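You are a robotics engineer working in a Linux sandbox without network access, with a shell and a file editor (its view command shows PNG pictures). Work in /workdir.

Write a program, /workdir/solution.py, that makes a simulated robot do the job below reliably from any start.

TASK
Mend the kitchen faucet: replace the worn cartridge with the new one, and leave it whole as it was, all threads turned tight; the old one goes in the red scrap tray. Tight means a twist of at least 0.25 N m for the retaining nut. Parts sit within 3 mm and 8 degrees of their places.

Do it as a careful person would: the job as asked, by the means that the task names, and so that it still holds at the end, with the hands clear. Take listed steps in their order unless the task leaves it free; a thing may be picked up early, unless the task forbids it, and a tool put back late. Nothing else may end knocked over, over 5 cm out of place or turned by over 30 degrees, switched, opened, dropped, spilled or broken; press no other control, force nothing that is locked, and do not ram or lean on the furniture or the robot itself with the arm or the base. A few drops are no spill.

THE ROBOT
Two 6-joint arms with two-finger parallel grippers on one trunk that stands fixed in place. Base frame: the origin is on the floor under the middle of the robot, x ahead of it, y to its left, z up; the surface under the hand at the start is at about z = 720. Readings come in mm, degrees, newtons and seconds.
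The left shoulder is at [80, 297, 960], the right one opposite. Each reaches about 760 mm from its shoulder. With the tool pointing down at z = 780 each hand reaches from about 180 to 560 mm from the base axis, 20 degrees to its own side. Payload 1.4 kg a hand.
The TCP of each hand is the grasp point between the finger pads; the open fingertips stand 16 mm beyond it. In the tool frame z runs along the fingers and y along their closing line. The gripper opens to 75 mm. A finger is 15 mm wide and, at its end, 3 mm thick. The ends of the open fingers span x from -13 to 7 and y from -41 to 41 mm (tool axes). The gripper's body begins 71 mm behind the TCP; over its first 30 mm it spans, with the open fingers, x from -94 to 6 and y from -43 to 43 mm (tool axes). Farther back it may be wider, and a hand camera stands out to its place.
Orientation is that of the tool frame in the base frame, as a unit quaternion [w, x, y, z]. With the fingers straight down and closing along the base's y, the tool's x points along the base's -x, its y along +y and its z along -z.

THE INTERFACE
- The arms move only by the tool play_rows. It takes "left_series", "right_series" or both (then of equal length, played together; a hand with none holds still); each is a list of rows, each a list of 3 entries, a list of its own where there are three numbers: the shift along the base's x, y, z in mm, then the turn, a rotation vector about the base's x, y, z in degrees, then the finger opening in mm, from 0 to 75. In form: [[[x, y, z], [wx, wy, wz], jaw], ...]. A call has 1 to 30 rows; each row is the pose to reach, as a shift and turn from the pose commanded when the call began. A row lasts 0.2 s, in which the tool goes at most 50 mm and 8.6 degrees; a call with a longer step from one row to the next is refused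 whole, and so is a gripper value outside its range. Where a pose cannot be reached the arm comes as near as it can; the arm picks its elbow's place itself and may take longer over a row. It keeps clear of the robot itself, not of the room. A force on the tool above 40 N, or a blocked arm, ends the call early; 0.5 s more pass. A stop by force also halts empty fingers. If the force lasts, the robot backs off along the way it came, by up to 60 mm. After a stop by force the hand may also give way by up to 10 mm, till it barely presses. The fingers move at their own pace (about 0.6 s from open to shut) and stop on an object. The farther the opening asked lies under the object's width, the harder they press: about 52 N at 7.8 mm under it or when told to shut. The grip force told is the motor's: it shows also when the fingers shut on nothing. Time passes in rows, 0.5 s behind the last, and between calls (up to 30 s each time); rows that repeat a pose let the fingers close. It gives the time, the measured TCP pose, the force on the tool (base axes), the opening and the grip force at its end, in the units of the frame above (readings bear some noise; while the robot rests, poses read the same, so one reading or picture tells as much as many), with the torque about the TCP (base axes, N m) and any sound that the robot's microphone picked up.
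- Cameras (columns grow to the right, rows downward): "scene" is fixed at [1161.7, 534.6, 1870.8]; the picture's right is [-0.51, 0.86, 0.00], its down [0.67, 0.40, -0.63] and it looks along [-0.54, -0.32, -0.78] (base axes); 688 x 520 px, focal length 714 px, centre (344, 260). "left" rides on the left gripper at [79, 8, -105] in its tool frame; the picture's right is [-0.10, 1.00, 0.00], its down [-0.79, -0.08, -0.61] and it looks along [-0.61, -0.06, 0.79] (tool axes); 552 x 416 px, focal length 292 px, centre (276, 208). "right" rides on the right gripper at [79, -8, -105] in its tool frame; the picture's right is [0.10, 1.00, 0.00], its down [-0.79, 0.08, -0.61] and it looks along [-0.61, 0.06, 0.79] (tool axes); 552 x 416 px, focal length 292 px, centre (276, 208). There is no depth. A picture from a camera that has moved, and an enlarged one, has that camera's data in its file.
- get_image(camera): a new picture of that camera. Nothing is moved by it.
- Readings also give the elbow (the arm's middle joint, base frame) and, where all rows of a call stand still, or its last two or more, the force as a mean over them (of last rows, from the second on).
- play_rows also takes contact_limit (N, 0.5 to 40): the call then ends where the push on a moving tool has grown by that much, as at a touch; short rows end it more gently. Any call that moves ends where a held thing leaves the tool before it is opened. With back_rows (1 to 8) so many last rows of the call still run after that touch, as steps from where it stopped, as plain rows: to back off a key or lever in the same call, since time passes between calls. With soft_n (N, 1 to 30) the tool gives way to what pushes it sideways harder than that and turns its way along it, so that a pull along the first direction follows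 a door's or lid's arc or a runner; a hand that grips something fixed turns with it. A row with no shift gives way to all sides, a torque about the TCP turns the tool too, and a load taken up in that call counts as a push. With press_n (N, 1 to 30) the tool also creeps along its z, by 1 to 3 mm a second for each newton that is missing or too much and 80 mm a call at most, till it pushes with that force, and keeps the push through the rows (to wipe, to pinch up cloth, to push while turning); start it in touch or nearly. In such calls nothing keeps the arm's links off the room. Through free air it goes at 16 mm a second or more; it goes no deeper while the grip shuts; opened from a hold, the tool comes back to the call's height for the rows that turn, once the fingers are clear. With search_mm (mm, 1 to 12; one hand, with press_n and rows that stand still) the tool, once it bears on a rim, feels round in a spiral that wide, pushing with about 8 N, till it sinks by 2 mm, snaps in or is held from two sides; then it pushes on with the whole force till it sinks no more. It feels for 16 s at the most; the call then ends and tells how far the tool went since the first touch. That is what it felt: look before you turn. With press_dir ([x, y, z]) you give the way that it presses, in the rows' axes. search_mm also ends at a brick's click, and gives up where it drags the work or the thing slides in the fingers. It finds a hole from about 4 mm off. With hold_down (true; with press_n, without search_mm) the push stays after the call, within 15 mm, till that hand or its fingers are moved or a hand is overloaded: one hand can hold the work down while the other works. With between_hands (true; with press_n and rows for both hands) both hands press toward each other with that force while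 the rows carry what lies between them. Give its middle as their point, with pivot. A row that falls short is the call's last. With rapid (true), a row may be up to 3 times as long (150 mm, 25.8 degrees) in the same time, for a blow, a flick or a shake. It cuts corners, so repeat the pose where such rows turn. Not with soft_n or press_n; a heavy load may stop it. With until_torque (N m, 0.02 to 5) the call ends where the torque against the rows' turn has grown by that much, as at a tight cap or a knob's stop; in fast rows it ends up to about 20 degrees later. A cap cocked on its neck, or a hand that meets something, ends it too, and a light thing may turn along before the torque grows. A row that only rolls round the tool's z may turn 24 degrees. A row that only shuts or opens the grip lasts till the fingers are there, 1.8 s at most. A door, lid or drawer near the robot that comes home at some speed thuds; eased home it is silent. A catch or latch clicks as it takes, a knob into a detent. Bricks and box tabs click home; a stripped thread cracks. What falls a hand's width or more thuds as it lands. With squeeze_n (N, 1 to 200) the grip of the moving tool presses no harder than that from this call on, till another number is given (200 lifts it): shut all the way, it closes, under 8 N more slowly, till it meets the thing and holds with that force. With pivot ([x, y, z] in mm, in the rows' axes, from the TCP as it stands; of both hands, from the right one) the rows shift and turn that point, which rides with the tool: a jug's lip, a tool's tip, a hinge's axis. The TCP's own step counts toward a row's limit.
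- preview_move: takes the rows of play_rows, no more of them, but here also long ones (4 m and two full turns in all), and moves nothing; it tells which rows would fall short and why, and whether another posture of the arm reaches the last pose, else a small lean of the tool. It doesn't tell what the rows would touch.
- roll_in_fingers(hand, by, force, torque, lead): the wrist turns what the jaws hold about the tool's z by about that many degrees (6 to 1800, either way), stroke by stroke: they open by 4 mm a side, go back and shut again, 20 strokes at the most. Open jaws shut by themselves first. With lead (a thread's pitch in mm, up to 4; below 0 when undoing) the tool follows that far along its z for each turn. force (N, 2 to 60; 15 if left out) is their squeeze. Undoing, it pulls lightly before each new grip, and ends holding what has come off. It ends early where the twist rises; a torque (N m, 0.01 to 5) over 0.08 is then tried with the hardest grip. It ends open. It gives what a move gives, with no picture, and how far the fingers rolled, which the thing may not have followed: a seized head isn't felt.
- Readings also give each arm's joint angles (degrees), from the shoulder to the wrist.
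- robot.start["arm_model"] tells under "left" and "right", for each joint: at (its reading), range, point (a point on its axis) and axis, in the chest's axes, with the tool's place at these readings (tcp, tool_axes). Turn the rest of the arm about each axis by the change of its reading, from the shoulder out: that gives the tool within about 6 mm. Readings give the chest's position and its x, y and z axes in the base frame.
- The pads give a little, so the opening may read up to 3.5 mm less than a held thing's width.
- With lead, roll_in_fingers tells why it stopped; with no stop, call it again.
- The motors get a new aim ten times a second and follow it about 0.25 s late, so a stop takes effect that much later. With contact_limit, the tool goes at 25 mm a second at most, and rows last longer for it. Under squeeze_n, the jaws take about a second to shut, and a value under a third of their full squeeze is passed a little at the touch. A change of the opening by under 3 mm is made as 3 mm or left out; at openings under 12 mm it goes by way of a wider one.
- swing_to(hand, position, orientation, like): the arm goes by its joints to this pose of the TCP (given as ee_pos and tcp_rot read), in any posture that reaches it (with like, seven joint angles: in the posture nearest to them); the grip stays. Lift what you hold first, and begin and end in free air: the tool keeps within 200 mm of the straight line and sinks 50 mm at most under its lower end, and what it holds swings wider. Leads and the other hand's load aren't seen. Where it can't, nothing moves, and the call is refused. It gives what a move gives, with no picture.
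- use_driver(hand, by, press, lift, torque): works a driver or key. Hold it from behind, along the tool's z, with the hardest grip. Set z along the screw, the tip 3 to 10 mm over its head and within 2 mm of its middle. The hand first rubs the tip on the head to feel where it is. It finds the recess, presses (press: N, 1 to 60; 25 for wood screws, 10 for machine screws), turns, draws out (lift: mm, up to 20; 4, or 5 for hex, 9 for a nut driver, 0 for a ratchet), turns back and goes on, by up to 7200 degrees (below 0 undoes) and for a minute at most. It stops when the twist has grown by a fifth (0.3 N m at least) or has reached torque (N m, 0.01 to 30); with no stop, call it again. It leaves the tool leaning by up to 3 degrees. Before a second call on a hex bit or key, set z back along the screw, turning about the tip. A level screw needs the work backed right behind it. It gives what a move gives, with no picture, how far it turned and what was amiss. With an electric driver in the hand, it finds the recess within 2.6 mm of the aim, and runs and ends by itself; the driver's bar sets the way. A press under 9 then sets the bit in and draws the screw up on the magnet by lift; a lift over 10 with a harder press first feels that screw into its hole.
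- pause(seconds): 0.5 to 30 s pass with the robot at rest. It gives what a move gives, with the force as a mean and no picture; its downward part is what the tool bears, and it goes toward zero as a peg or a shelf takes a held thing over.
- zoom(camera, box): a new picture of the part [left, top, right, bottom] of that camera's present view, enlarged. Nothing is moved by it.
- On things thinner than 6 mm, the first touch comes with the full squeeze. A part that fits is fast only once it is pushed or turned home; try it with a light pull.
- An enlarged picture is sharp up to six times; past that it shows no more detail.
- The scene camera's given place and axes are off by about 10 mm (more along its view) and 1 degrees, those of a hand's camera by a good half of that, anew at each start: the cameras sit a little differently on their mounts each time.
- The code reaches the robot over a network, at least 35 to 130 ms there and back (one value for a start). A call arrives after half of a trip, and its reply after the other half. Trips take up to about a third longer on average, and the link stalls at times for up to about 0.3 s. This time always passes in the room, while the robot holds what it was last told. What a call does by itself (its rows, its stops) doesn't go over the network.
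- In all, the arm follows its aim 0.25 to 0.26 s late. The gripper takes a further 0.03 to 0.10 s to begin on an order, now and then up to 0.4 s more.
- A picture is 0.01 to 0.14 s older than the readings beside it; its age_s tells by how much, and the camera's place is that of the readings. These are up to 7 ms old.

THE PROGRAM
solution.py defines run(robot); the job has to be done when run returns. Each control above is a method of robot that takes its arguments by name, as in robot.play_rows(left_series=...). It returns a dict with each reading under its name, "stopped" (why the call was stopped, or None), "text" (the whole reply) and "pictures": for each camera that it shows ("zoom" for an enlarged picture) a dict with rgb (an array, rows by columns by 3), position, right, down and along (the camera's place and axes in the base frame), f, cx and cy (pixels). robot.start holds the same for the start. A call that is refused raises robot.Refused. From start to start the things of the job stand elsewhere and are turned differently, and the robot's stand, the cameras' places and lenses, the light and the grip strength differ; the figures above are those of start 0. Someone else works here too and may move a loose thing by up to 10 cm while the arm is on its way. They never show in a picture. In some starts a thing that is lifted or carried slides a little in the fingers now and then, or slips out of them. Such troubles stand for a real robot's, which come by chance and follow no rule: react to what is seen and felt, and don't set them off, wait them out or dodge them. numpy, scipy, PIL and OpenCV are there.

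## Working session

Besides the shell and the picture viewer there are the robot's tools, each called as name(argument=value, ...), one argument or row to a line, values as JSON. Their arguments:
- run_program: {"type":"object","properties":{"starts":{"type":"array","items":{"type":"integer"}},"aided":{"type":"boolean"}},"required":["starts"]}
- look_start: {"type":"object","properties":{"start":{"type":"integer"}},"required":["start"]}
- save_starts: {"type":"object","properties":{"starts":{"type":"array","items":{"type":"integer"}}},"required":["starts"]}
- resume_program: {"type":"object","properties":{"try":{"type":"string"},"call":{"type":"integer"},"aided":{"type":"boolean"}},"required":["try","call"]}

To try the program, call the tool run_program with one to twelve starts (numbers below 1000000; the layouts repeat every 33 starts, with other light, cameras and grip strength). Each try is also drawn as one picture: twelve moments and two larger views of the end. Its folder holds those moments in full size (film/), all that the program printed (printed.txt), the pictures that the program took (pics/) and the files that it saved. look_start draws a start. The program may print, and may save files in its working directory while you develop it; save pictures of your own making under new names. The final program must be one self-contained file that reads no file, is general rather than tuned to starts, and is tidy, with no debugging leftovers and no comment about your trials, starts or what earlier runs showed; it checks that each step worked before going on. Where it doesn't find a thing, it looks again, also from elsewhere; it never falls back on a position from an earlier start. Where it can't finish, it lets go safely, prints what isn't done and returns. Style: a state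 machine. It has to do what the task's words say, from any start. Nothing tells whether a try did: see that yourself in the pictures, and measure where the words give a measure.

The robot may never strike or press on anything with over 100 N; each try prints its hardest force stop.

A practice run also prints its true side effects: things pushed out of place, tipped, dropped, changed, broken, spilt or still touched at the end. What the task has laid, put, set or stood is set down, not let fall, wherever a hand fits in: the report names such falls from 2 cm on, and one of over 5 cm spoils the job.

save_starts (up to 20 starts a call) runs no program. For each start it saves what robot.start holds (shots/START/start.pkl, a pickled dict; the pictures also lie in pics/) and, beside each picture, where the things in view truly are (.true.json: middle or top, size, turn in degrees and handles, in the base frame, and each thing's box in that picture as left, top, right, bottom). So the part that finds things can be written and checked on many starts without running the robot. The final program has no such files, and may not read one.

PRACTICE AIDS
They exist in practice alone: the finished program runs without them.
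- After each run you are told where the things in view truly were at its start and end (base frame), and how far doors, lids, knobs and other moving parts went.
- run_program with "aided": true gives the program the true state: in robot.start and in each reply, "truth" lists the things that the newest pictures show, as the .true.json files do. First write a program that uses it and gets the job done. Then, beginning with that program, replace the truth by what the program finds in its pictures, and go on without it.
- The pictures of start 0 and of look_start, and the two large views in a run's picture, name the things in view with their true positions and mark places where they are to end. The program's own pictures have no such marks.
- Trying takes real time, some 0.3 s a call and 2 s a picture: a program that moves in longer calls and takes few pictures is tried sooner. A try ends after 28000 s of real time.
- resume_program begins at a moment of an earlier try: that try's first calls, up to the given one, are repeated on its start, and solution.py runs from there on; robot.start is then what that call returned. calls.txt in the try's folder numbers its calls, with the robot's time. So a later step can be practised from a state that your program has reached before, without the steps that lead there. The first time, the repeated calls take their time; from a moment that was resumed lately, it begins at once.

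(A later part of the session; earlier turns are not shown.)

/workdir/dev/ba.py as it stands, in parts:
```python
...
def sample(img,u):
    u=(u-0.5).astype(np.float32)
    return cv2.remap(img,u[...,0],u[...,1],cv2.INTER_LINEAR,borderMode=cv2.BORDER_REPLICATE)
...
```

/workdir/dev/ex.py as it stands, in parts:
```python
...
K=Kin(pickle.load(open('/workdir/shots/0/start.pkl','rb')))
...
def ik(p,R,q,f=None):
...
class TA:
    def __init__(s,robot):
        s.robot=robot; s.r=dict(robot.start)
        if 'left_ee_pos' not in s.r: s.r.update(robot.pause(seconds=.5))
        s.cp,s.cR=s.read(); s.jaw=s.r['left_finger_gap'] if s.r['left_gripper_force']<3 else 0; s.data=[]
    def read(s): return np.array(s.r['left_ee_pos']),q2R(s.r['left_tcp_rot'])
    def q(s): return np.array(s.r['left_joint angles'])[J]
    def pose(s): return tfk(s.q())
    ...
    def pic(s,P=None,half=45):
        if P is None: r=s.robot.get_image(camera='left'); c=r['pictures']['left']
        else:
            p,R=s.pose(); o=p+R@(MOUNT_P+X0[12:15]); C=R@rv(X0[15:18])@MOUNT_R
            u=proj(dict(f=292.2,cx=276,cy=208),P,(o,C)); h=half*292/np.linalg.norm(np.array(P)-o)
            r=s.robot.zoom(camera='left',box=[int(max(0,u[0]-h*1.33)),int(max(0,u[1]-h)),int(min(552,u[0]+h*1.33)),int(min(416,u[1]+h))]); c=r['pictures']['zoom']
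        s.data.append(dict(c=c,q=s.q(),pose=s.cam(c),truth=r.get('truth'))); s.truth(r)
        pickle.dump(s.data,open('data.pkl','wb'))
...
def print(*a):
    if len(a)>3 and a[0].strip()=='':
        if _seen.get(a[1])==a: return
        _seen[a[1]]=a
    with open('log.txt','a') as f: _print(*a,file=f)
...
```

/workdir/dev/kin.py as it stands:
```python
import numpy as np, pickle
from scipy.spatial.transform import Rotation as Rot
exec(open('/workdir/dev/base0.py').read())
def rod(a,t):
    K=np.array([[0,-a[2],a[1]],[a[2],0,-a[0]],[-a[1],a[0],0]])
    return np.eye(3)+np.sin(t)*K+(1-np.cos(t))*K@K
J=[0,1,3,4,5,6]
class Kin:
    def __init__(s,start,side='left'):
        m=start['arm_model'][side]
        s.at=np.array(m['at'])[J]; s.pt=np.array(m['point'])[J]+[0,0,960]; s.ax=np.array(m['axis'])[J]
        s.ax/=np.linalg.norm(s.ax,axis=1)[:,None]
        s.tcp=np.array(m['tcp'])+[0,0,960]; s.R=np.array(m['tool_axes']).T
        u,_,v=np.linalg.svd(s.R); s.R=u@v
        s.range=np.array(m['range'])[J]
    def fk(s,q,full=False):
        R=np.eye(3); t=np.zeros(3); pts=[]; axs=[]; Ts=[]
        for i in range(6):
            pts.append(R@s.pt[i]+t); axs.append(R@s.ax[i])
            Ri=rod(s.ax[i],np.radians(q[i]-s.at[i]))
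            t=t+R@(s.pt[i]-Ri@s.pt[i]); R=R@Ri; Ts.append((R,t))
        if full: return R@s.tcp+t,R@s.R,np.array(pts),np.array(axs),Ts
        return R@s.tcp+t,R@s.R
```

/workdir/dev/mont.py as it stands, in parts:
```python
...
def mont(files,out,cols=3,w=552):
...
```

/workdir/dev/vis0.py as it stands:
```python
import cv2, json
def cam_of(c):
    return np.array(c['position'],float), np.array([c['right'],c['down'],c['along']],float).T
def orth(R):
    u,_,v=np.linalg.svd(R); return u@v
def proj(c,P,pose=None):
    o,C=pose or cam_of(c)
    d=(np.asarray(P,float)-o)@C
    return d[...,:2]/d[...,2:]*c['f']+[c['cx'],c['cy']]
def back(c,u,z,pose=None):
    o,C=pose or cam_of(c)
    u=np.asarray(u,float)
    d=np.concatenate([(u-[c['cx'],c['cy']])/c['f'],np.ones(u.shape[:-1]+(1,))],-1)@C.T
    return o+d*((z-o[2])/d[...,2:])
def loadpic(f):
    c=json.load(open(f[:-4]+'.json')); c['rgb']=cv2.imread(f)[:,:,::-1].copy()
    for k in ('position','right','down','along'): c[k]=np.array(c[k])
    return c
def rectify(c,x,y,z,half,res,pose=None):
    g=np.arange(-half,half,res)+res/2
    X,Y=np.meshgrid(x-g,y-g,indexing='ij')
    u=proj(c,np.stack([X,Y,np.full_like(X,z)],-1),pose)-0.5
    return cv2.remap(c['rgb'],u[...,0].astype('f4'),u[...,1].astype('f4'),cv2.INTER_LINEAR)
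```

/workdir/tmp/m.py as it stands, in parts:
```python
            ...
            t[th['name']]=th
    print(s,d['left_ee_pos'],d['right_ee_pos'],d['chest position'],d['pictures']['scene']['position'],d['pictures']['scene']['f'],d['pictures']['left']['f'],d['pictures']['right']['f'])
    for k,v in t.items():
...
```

```bash
cd /workdir; cat > dev/geo.py <<'E'
exec(open('/workdir/dev/ba.py').read())
def load(run): return pickle.load(open(glob.glob('/workdir/runs/%03d*/data.pkl'%run)[0],'rb'))
def circ(c,pose,P,r,a0=0,a1=360,w=1.2,fixr=False,draw=None):
    """fit circle on plane z=P[2]; angles measured from the direction toward the camera"""
    o=pose[0]; Q=np.array(P,float); b=np.arctan2(o[1]-Q[1],o[0]-Q[0])
    a=b+np.radians(np.linspace(a0,a1,90)); d=np.c_[np.cos(a),np.sin(a),0*a]
    img=np.sqrt(c['rgb'].astype('f4')+8)
    for w_ in (w,w*.7,.5,.4):
        s=np.arange(-w_-.4,w_+.41,.02)
        v=sample(img,proj(c,Q+d[:,None]*(r+s)[None,:,None],pose))
        g=np.linalg.norm(ndi.gaussian_filter1d(v,6,1,order=1),axis=2); g[:,:20]=0; g[:,-20:]=0
        k=g.argmax(1); e=r+s[k]; ok=(g.max(1)>.2*np.median(g.max(1)))&(k>20)&(k<len(s)-21)
        f=least_squares(lambda x:np.r_[(d[:,:2]@x[:2]+x[2]-e)[ok],(x[2]-r)*(100 if fixr else 0)],[0,0,r],loss='cauchy',f_scale=.1)
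        E=Q+d*e[:,None]; Q[:2]+=f.x[:2]; r=f.x[2]
    if draw is not None:
        for u in proj(c,E[ok],pose): cv2.circle(draw,(int(u[0]*2),int(u[1]*2)),1,(0,0,255),-1)
    return Q,r,np.median(abs(f.fun)),ok.mean()
def big(c): return cv2.resize(c['rgb'][:,:,::-1],None,fx=2,fy=2,interpolation=cv2.INTER_CUBIC)
E
cat > tmp/g1.py <<'E'
exec(open('/workdir/dev/geo.py').read())
D=load(13); ims=[]
for d in D[1:4]:
    c,pose=d['c'],d['pose']; im=big(c)
    Q,r,e,n=circ(c,pose,[480,120,808],21.5,100,260,w=2.5,draw=im); print('neck outer far',Q,r,e,n)
    Q2,r,e,n=circ(c,pose,[480,120,808],18.8,0,360,w=1.5,draw=im); print('neck inner',Q2,r,e,n)
    Q,r,e,n=circ(c,pose,Q2,r+2.7,0,360,w=1,draw=im); print('neck outer',Q,r,e,n)
    Q,r,e,n=circ(c,pose,[Q2[0],Q2[1],794],28,-110,110,w=1.5,draw=im); print('body',Q,r,e,n)
    ims.append(im)
mont(ims,'tmp/m.png',3,660)
E
python3 tmp/g1.py
```

```text
neck outer far [478.99 119.8  808.  ] 20.57076536766996 0.05896831654239065 1.0
neck inner [480.19 120.05 808.  ] 19.47304760660779 0.0913301862974798 0.6444444444444445
neck outer [478.71 119.85 808.  ] 20.75984193919346 0.06609459990358246 0.9333333333333333
body [478.72 119.85 794.  ] 27.728844809304146 0.03878714703077435 1.0
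neck outer far [479.06 119.41 808.  ] 20.76640686183258 0.03913480534854763 0.8555555555555555
neck inner [479.02 119.44 808.  ] 17.992070530432077 0.06373865233582521 0.8888888888888888
neck outer [479.06 119.37 808.  ] 20.79016168410788 0.0409370551908399 0.9
body [478.9  119.21 794.  ] 27.59930281752347 0.08071590906130055 1.0
neck outer far [480.05 120.35 808.  ] 20.519846784215265 0.039774542991445117 1.0
neck inner [480.08 120.67 808.  ] 17.930355379874594 0.08605106046262634 0.9111111111111111
neck outer [480.06 120.65 808.  ] 20.759816773076373 0.08286611592584237 0.9111111111111111
body [480.08 120.93 794.  ] 27.5154148154918 0.08001629960362422 1.0
```

View /workdir/tmp/m.png

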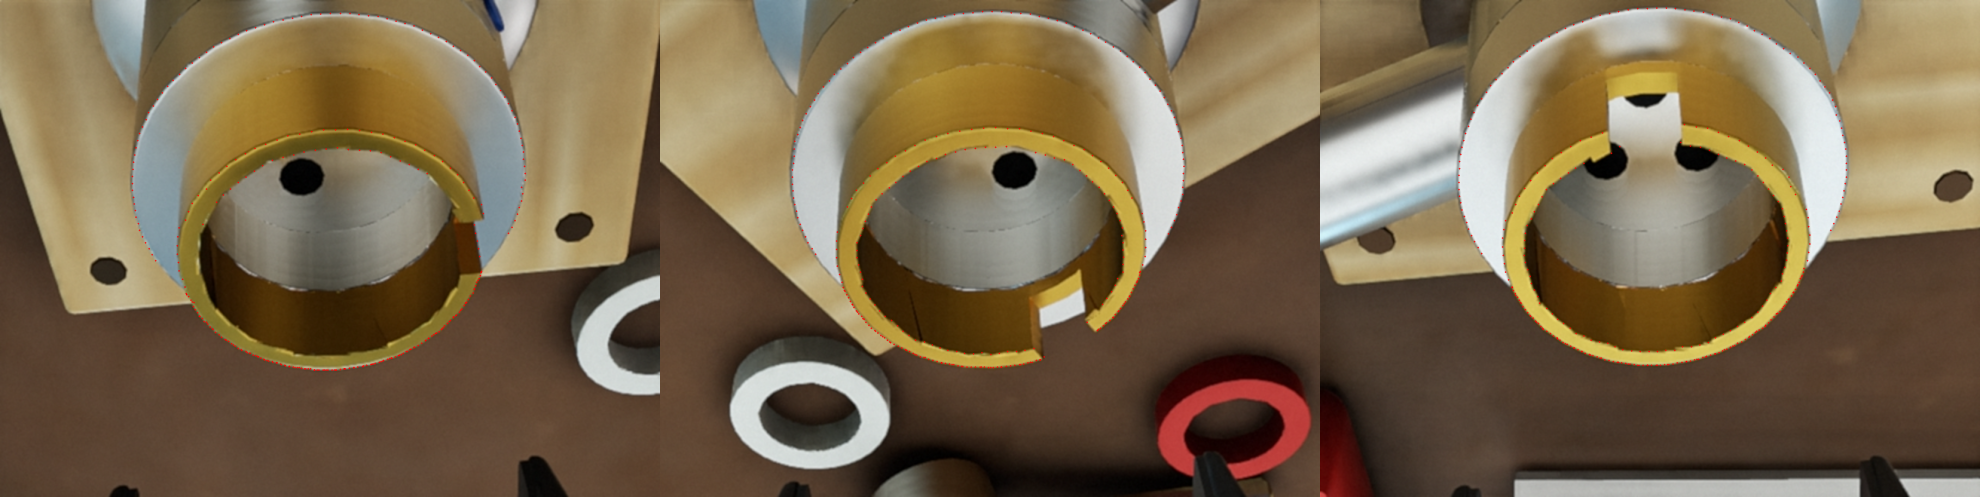

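```bash
cd /workdir; cat > tmp/g2.py <<'E'
exec(open('/workdir/dev/geo.py').read())
ims=[]
def show(tag,res): print('  ',tag,res[0],'r %.2f e %.2f n %.2f'%res[1:]); return res[0]
D=load(10)
for d in D[3:6]:
    c,pose=d['c'],d['pose']; im=big(c); print('stack')
    Q=show('body',circ(c,pose,[479.5,120,794],27.8,-100,100,w=2,draw=im))
    show('neck',circ(c,pose,[*Q[:2],808],20.8,-50,50,w=.8,draw=im,fixr=True))
    show('nylon top',circ(c,pose,[*Q[:2],823],19.3,0,360,w=1.5,draw=im))
    show('nylon in',circ(c,pose,[*Q[:2],823],12.5,-80,80,w=1,draw=im))
    show('cneck top',circ(c,pose,[*Q[:2],835],11.8,-130,130,w=1.5,draw=im))
    ims.append(im)
d=D[2]; c,pose=d['c'],d['pose']; im=big(c); print('nut on table')
Q=show('hole',circ(c,pose,[340,198,745],12.5,0,360,w=3,draw=im))
show('top',circ(c,pose,Q,24,0,360,w=2,draw=im)); ims.append(im)
D=load(11)
d=D[4]; c,pose=d['c'],d['pose']; im=big(c); print('nylon on table')
Q=show('out',circ(c,pose,[580,193,729],19.5,0,360,w=3,draw=im))
show('in',circ(c,pose,Q,12.5,0,360,w=1.5,draw=im)); ims.append(im)
for d in D[5:8]:
    c,pose=d['c'],d['pose']; im=big(c); print('worn')
    Q=show('body',circ(c,pose,[479.5,120,794],27.8,-100,100,w=2,draw=im))
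    show('cbody',circ(c,pose,[*Q[:2],814],17.4,-100,100,w=1,draw=im))
    show('cneck top',circ(c,pose,[*Q[:2],835],11.8,-130,130,w=1.5,draw=im))
    ims.append(im)
D=load(13)
for d in D[4:5]:
    c,pose=d['c'],d['pose']; im=big(c); print('new')
    Q=show('cbody',circ(c,pose,[424.6,234.4,754],17.4,-130,130,w=2,draw=im))
    show('cneck top',circ(c,pose,[*Q[:2],775],11.8,-130,130,w=1.5,draw=im))
    show('cneck foot',circ(c,pose,[*Q[:2],754],11.8,-70,70,w=1.5,draw=im))
    show('foot',circ(c,pose,[*Q[:2],720],17.4,-70,70,w=1.5,draw=im))
    ims.append(im)
mont(ims,'tmp/m.png',3,660)
E
python3 tmp/g2.py
```

```text
stack
   body [478.53 119.69 794.  ] r 27.63 e 0.04 n 0.72
   neck [479.31 119.66 808.  ] r 20.80 e 0.05 n 0.97
   nylon top [478.68 120.36 823.  ] r 19.40 e 0.03 n 0.80
   nylon in [478.79 120.33 823.  ] r 12.36 e 0.04 n 1.00
   cneck top [478.65 119.94 835.  ] r 11.88 e 0.03 n 0.93
stack
   body [479.04 119.74 794.  ] r 27.68 e 0.06 n 0.76
   neck [478.96 119.55 808.  ] r 20.80 e 0.03 n 0.90
   nylon top [479.09 120.46 823.  ] r 19.45 e 0.04 n 0.79
   nylon in [479.2  120.57 823.  ] r 12.45 e 0.04 n 1.00
   cneck top [479.07 120.05 835.  ] r 11.93 e 0.03 n 0.89
stack
   body [479.84 121.48 794.  ] r 27.56 e 0.06 n 0.72
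   neck [480.14 121.52 808.  ] r 20.80 e 0.05 n 0.66
   nylon top [479.92 122.24 823.  ] r 19.44 e 0.06 n 0.81
   nylon in [480.  122.2 823. ] r 12.30 e 0.04 n 1.00
   cneck top [479.95 121.81 835.  ] r 11.92 e 0.04 n 0.96
nut on table
   hole [342.9  197.74 745.  ] r 13.09 e 0.06 n 1.00
   top [342.9  197.73 745.  ] r 24.83 e 0.10 n 0.79
nylon on table
   out [579.88 195.65 729.  ] r 19.59 e 0.06 n 1.00
   in [580.02 195.63 729.  ] r 12.38 e 0.05 n 1.00
worn
   body [479.27 120.6  794.  ] r 27.63 e 0.04 n 0.78
   cbody [479.39 120.87 814.  ] r 17.41 e 0.02 n 0.87
   cneck top [479.46 120.87 835.  ] r 11.99 e 0.02 n 0.99
worn
   body [479.38 119.75 794.  ] r 27.59 e 0.05 n 0.74
   cbody [479.45 120.14 814.  ] r 17.44 e 0.04 n 0.94
   cneck top [479.52 120.22 835.  ] r 12.02 e 0.02 n 1.00
worn
   body [480.27 120.88 794.  ] r 27.57 e 0.06 n 0.73
   cbody [480.24 121.09 814.  ] r 17.39 e 0.04 n 0.87
   cneck top [480.29 121.05 835.  ] r 12.01 e 0.02 n 1.00
new
   cbody [425.14 234.82 754.  ] r 17.61 e 0.02 n 0.99
   cneck top [425.18 234.83 775.  ] r 12.10 e 0.02 n 0.96
   cneck foot [425.17 234.91 754.  ] r 11.96 e 0.02 n 1.00
   foot [425.04 234.18 720.  ] r 17.68 e 0.02 n 1.00
```

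View /workdir/tmp/m.png

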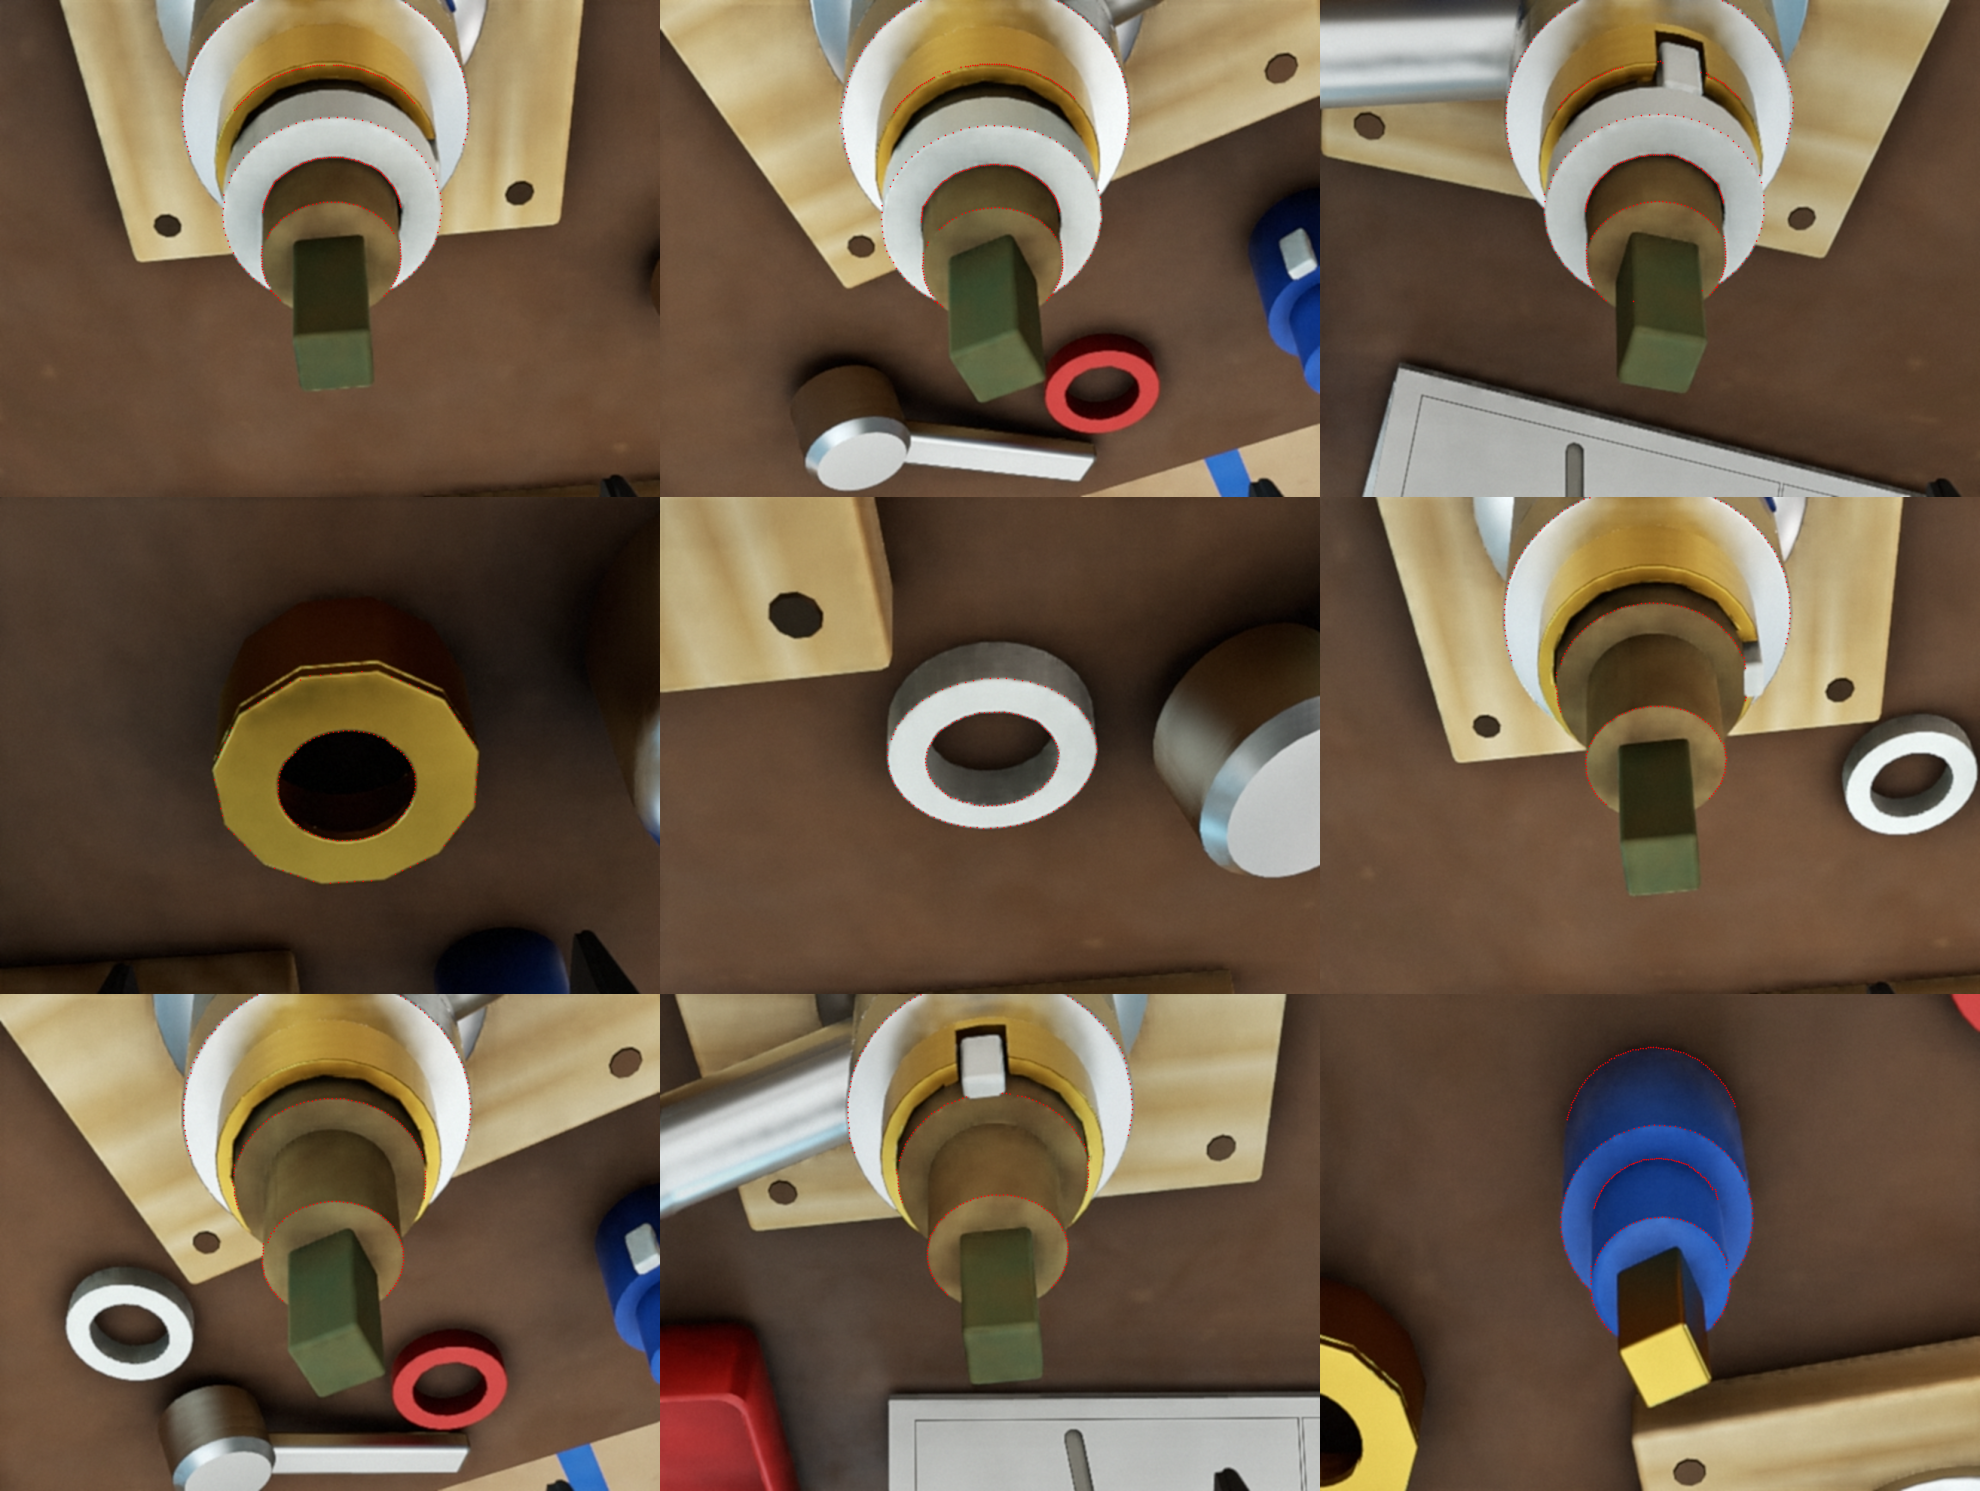

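```bash
cd /workdir; cat > tmp/l1.py <<'E'
exec(open('/workdir/dev/ex.py').read()); print=_print
ims=[]
for k in range(20):
    T={t['name']:t for f in glob.glob('shots/%d/pics/*.true.json'%k) for t in json.load(open(f))['things']}
    g=lambda n:(np.array(T[n]['centre'][:2]),T[n]['yaw']) if n in T else (np.zeros(2),0)
    Fp=g('dome cover')[0]; N,ny=g('new cartridge'); tr,ty=g('scrap tray'); lf,ly=g('faucet leaflet')
    def minpitch(P,z,sh=(60,300)):
        yaw=np.degrees(np.arctan2(P[1]-sh[1],P[0]-sh[0]))
        for p in range(10,80,2):
            q,e=ik(np.r_[P,z],ori(yaw,p),[-yaw,30,100,60,90,0])
            if e<.1 and q[2]<150 and (q>K.range[:,0]).all() and (q<K.range[:,1]).all(): return p,q.round()
    print(k,'F',Fp,'N',N-Fp,ny,'dL %.0f dR %.0f'%(np.hypot(*(N-[60,300])),np.hypot(*(N-[60,-300]))),minpitch(N,780),'tray',tr-Fp,ty,'leaf',lf-Fp,ly)
    ims.append('shots/%d/pics/000_left.png'%k)
mont(ims,'tmp/m.png',5,392)
E
python3 tmp/l1.py
```

```text
0 F [480. 120.] N [-55. 113.] 15.0 dL 371 dR 646 (10, array([ 10.,  35., 106.,  29.,  90.,   0.])) tray [-150. -150.] 177.0 leaf [ 152. -262.] 173.0
1 F [430. 120.] N [  -6. -124.] -120.0 dL 474 dR 469 (10, array([40., 56., 68., 47., 90., -0.])) tray [-150. -150.] 177.0 leaf [ 142. -357.] -174.0
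2 F [530. 170.] N [ 124. -111.] -60.0 dL 641 dR 694 (38, array([22., 77., 33., 33., 90., -0.])) tray [-150. -150.] 177.0 leaf [  97. -360.] 176.0
3 F [530. 220.] N [ 168. -144.] -36.0 dL 676 dR 741 (46, array([19., 83., 24., 27., 90., -0.])) tray [-150. -150.] 177.0 leaf [ 132. -336.] -178.0
4 F [430. 120.] N [  41. -162.] 8.0 dL 535 dR 485 (12, array([40., 75., 29., 64., 90., -0.])) tray [-150. -150.] 177.0 leaf [ 113. -351.] -176.0
5 F [430. 120.] N [ 82. -91.] 135.0 dL 527 dR 559 (10, array([31., 76., 27., 67., 90., -0.])) tray [-150. -150.] 177.0 leaf [ 166. -395.] 167.0
6 F [530. 220.] N [ 139. -104.] -84.0 dL 636 dR 738 (36, array([17., 78., 28., 37., 90., -0.])) tray [-150. -150.] 177.0 leaf [ 139. -336.] 175.0
7 F [530. 170.] N [ 111. -107.] -28.0 dL 627 dR 685 (34, array([22., 77., 29., 39., 90., -0.])) tray [-150. -150.] 177.0 leaf [  -5. -340.] 177.0
8 F [530. 120.] N [ -39. -155.] 146.0 dL 546 dR 506 (14, array([38., 78., 23., 64., 90., -0.])) tray [-150. -150.] 177.0 leaf [  30. -326.] -179.0
9 F [430. 120.] N [  80. -139.] -135.0 dL 552 dR 531 (16, array([35., 75., 29., 59., 90., -0.])) tray [-150. -150.] 177.0 leaf [ 159. -343.] -173.0
10 F [430. 120.] N [ 130. -116.] -127.0 dL 581 dR 585 (22, array([31., 80., 21., 57., 90., -0.])) tray [-150. -150.] 177.0 leaf [ 156. -343.] -176.0
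11 F [530.  70.] N [ -24. -151.] -58.0 dL 587 dR 497 (24, array([41., 77., 28., 51., 90., -0.])) tray [-150. -150.] 177.0 leaf [ 163. -355.] -178.0
12 F [430. 170.] N [ 170. -170.] -115.0 dL 618 dR 618 (32, array([29., 76., 32., 40., 90., -0.])) tray [-150. -150.] 177.0 leaf [  -8. -348.] 171.0
13 F [480.  70.] N [ 121. -170.] 16.0 dL 673 dR 577 (46, array([36., 80., 30., 24., 90., -0.])) tray [ -19. -137.] -85.0 leaf [  83. -345.] -177.0
14 F [430. 120.] N [ 194. -176.] -112.0 dL 667 dR 615 (44, array([32., 80., 28., 28., 90., -0.])) tray [  31. -145.] -170.0 leaf [ 101. -356.] 178.0
15 F [480. 120.] N [ 111. -104.] 176.0 dL 602 dR 618 (28, array([28., 76., 30., 46., 90., -0.])) tray [-150. -150.] 177.0 leaf [  88. -380.] 179.0
16 F [480. 120.] N [ 195. -180.] -159.0 dL 713 dR 660 (58, array([30., 85., 28.,  9., 90., -0.])) tray [-150. -150.] 177.0 leaf [  98. -359.] -178.0
17 F [430. 170.] N [-100.   98.] 98.0 dL 272 dR 629 (10, array([  7.,  18., 133.,  19.,  90.,   0.])) tray [-150. -150.] 177.0 leaf [  70. -337.] -180.0
18 F [480. 120.] N [  42. -208.] 71.0 dL 603 dR 508 (28, array([40., 77., 28., 47., 90., -0.])) tray [-150. -150.] 177.0 leaf [  85. -355.] -178.0
19 F [480. 120.] N [139. -44.] 112.0 dL 602 dR 674 (28, array([22., 76., 30., 46., 90., -0.])) tray [  47. -158.] 94.0 leaf [ 124. -365.] -178.0
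```

View /workdir/tmp/m.png

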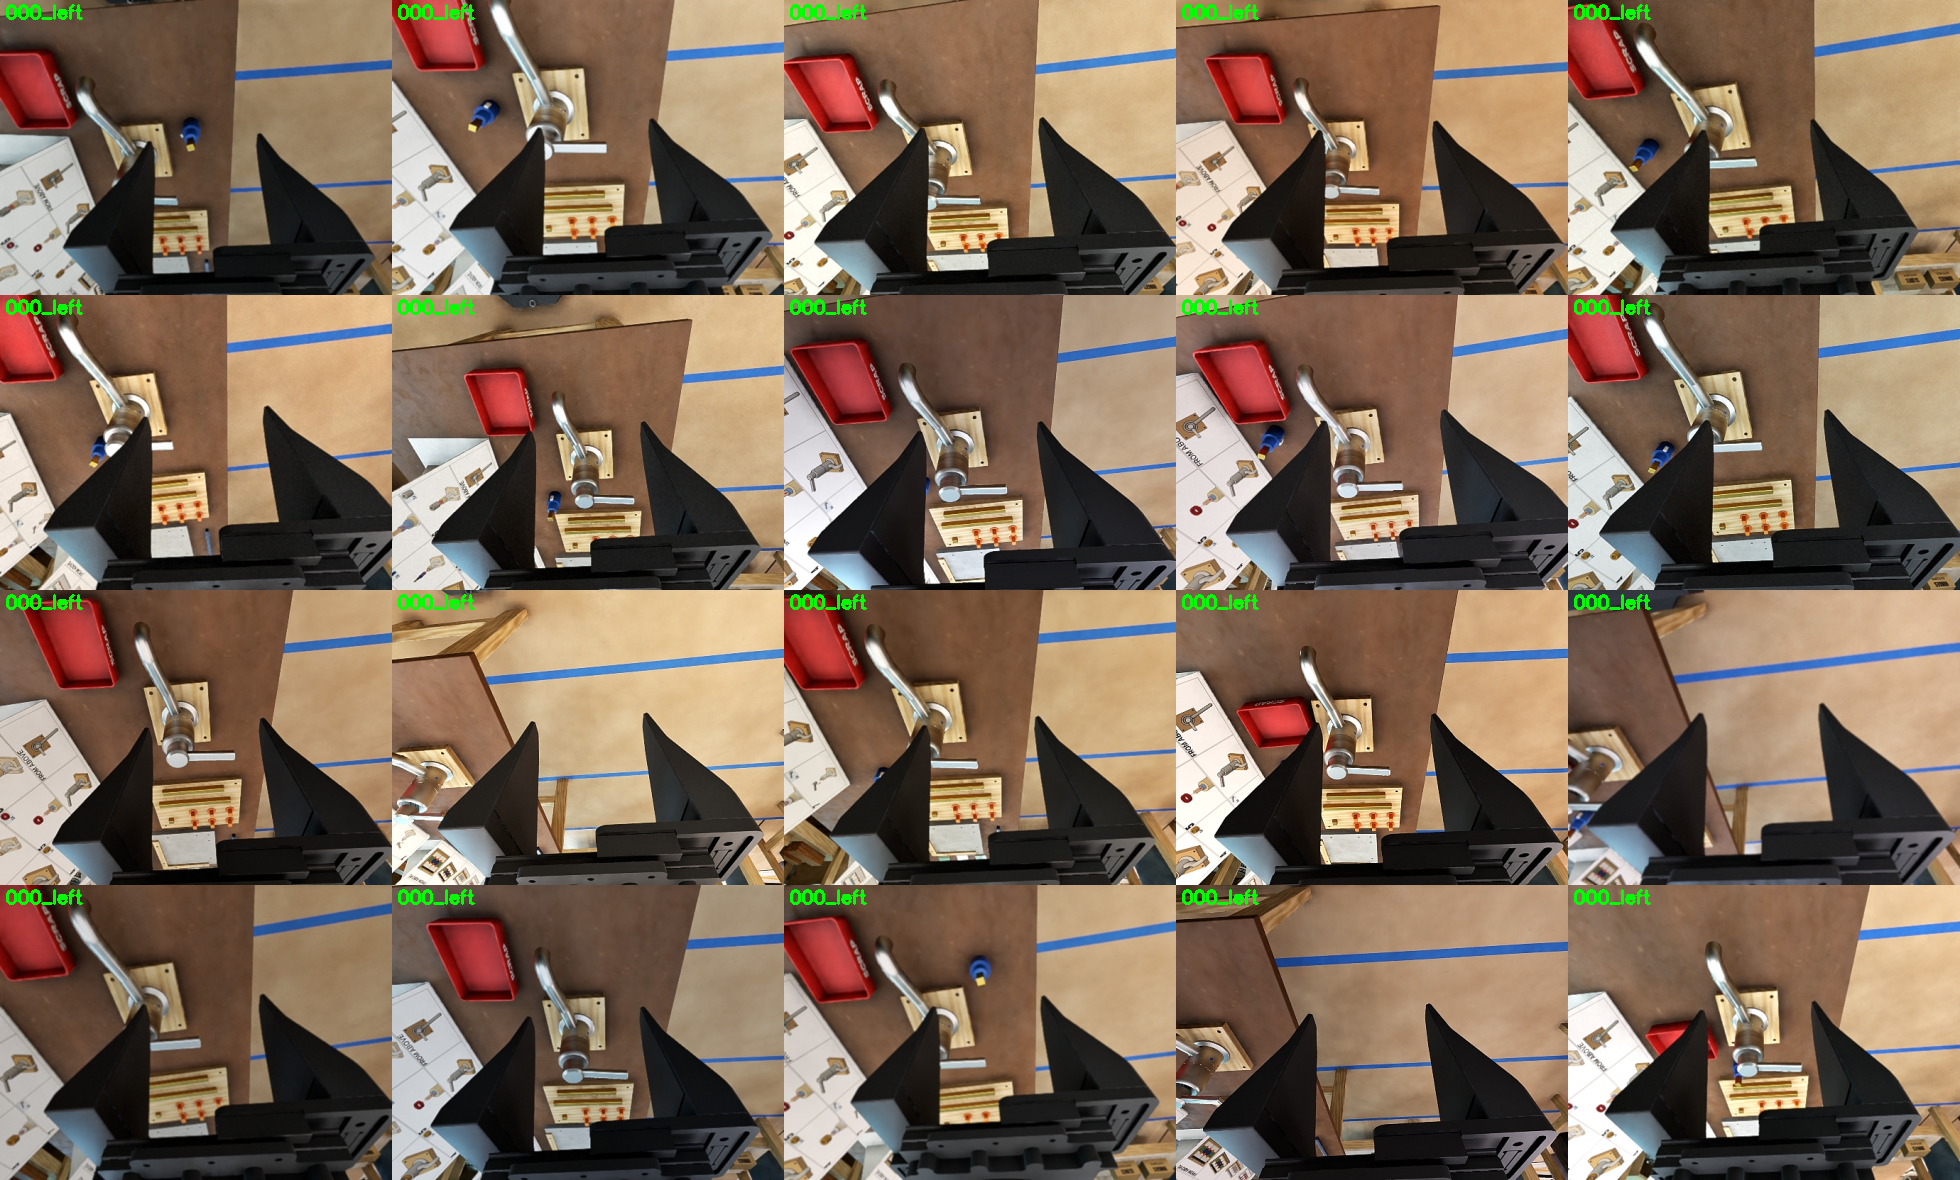

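```bash
cd /workdir; cat > tmp/g3.py <<'E'
exec(open('/workdir/dev/geo.py').read())
ims=[]
for run in (6,7,8):
    for i,d in enumerate(load(run)):
        im=d['c']['rgb'][:,:,::-1].copy(); cv2.putText(im,'%d:%d'%(run,i),(5,25),0,.9,(0,255,0),2); ims.append(im)
print(len(ims))
mont(ims[:36],'tmp/m.png',6,330)
for k in range(20):
    s=pickle.load(open('shots/%d/start.pkl'%k,'rb')); print(k,s['left_ee_pos'],s['left_joint angles'],s['right_ee_pos'],s['right_joint angles'],round(s['pictures']['left']['f'],1))
E
python3 tmp/g3.py
```

```text
21
0 [301.5, 255.7, 978.1] [8.8, 3.5, 0.0, 101.4, 74.9, 89.9, 8.6] [268.9, -48.8, 978.5] [44.7, 18.4, 0.0, 83.5, 77.9, 89.7, 44.5] 292.2
1 [344.7, 193.7, 978.5] [17.8, 15.7, 0.0, 86.9, 76.9, 89.7, 17.5] [271.1, -32.6, 978.3] [46.3, 21.5, 0.0, 79.3, 78.9, 89.8, 46.0] 292.2
2 [334.5, 284.6, 978.1] [3.0, 9.9, 0.0, 94.1, 75.7, 90.3, 2.7] [270.6, -21.0, 979.0] [47.6, 24.1, 0.0, 75.6, 80.6, 89.7, 47.1] 292.2
3 [323.5, 321.2, 1011.0] [-4.1, 8.1, 0.0, 88.8, 83.0, 89.6, -4.6] [272.8, -28.3, 978.4] [46.7, 22.5, 0.0, 77.8, 79.4, 90.2, 46.5] 292.2
4 [318.2, 234.2, 978.1] [12.2, 7.8, 0.0, 96.6, 75.4, 89.8, 12.0] [265.4, -68.6, 1017.8] [43.1, 15.7, 0.0, 78.0, 86.2, 90.3, 42.7] 292.2
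5 [304.7, 253.3, 1018.9] [9.3, 4.8, 0.0, 90.7, 84.4, 90.3, 9.2] [262.7, -75.7, 978.4] [42.2, 13.2, 0.0, 90.1, 76.4, 89.8, 42.0] 292.2
6 [305.8, 250.3, 1008.0] [9.5, 4.6, 0.0, 93.4, 81.6, 89.5, 9.2] [272.6, -27.9, 978.6] [46.8, 22.6, 0.0, 77.7, 79.4, 90.3, 46.6] 292.2
7 [354.4, 236.2, 978.3] [10.8, 15.5, 0.0, 87.2, 76.9, 90.3, 10.6] [270.9, -31.2, 978.5] [46.4, 21.7, 0.0, 78.9, 79.1, 89.6, 46.1] 292.2
8 [343.4, 196.3, 978.3] [17.7, 15.5, 0.0, 87.3, 77.1, 90.2, 17.3] [267.2, -52.0, 978.7] [44.5, 18.0, 0.0, 84.0, 78.1, 89.7, 44.3] 292.2
9 [328.7, 220.2, 999.7] [14.1, 10.8, 0.0, 88.2, 80.6, 89.6, 14.0] [263.5, -76.7, 977.9] [42.2, 13.2, 0.0, 90.2, 76.4, 90.3, 42.0] 292.2
10 [292.5, 161.2, 1003.4] [26.6, 8.1, 0.0, 90.6, 81.1, 89.9, 26.4] [268.2, -54.9, 978.7] [44.3, 17.5, 0.0, 84.7, 77.7, 90.3, 44.0] 292.2
11 [254.0, 469.3, 978.2] [-35.3, 4.1, 0.0, 100.7, 74.9, 90.4, -35.0] [300.4, -148.6, 977.9] [28.2, 10.7, 0.0, 93.3, 75.8, 90.3, 28.0] 292.2
12 [282.7, 274.1, 978.5] [5.5, -0.7, 0.0, 105.7, 75.3, 89.9, 5.1] [267.8, -50.2, 978.6] [44.6, 18.1, 0.0, 83.9, 77.8, 89.7, 44.8] 292.2
13 [303.3, 137.7, 1004.6] [29.3, 12.8, 0.0, 84.7, 82.3, 89.6, 28.9] [262.0, -81.3, 1015.6] [41.8, 12.9, 0.0, 81.9, 84.9, 90.2, 41.5] 292.2
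14 [234.9, 488.1, 977.0] [-40.4, 3.4, 0.0, 101.8, 74.6, 90.5, -40.1] [262.4, -80.7, 1001.9] [41.8, 12.6, 0.0, 85.5, 81.6, 90.2, 41.7] 292.2
15 [366.4, 217.0, 978.3] [13.6, 19.2, 0.0, 82.4, 78.1, 90.4, 13.3] [267.8, -58.6, 978.2] [43.9, 16.5, 0.0, 85.9, 77.2, 90.2, 43.6] 292.2
16 [293.0, 159.6, 978.3] [26.8, 8.3, 0.0, 96.1, 75.6, 89.7, 26.5] [310.9, -118.5, 978.7] [31.5, 16.5, 0.0, 85.9, 77.7, 89.7, 31.2] 292.2
17 [283.3, 276.8, 978.2] [5.3, -1.0, 0.0, 106.0, 74.9, 90.5, 4.9] [272.9, 1.7, 978.5] [49.5, 28.1, 0.0, 69.8, 81.9, 89.7, 49.2] 292.2
18 [237.3, 486.4, 977.5] [-39.9, 3.5, 0.0, 101.5, 74.7, 90.4, -39.6] [267.2, -59.9, 978.1] [43.8, 16.4, 0.0, 86.1, 77.2, 90.2, 43.4] 292.2
19 [292.7, 160.2, 977.9] [26.7, 8.1, 0.0, 96.3, 75.5, 89.7, 26.4] [269.1, -47.9, 978.3] [45.0, 19.1, 0.0, 82.6, 78.6, 90.3, 44.8] 292.2
```

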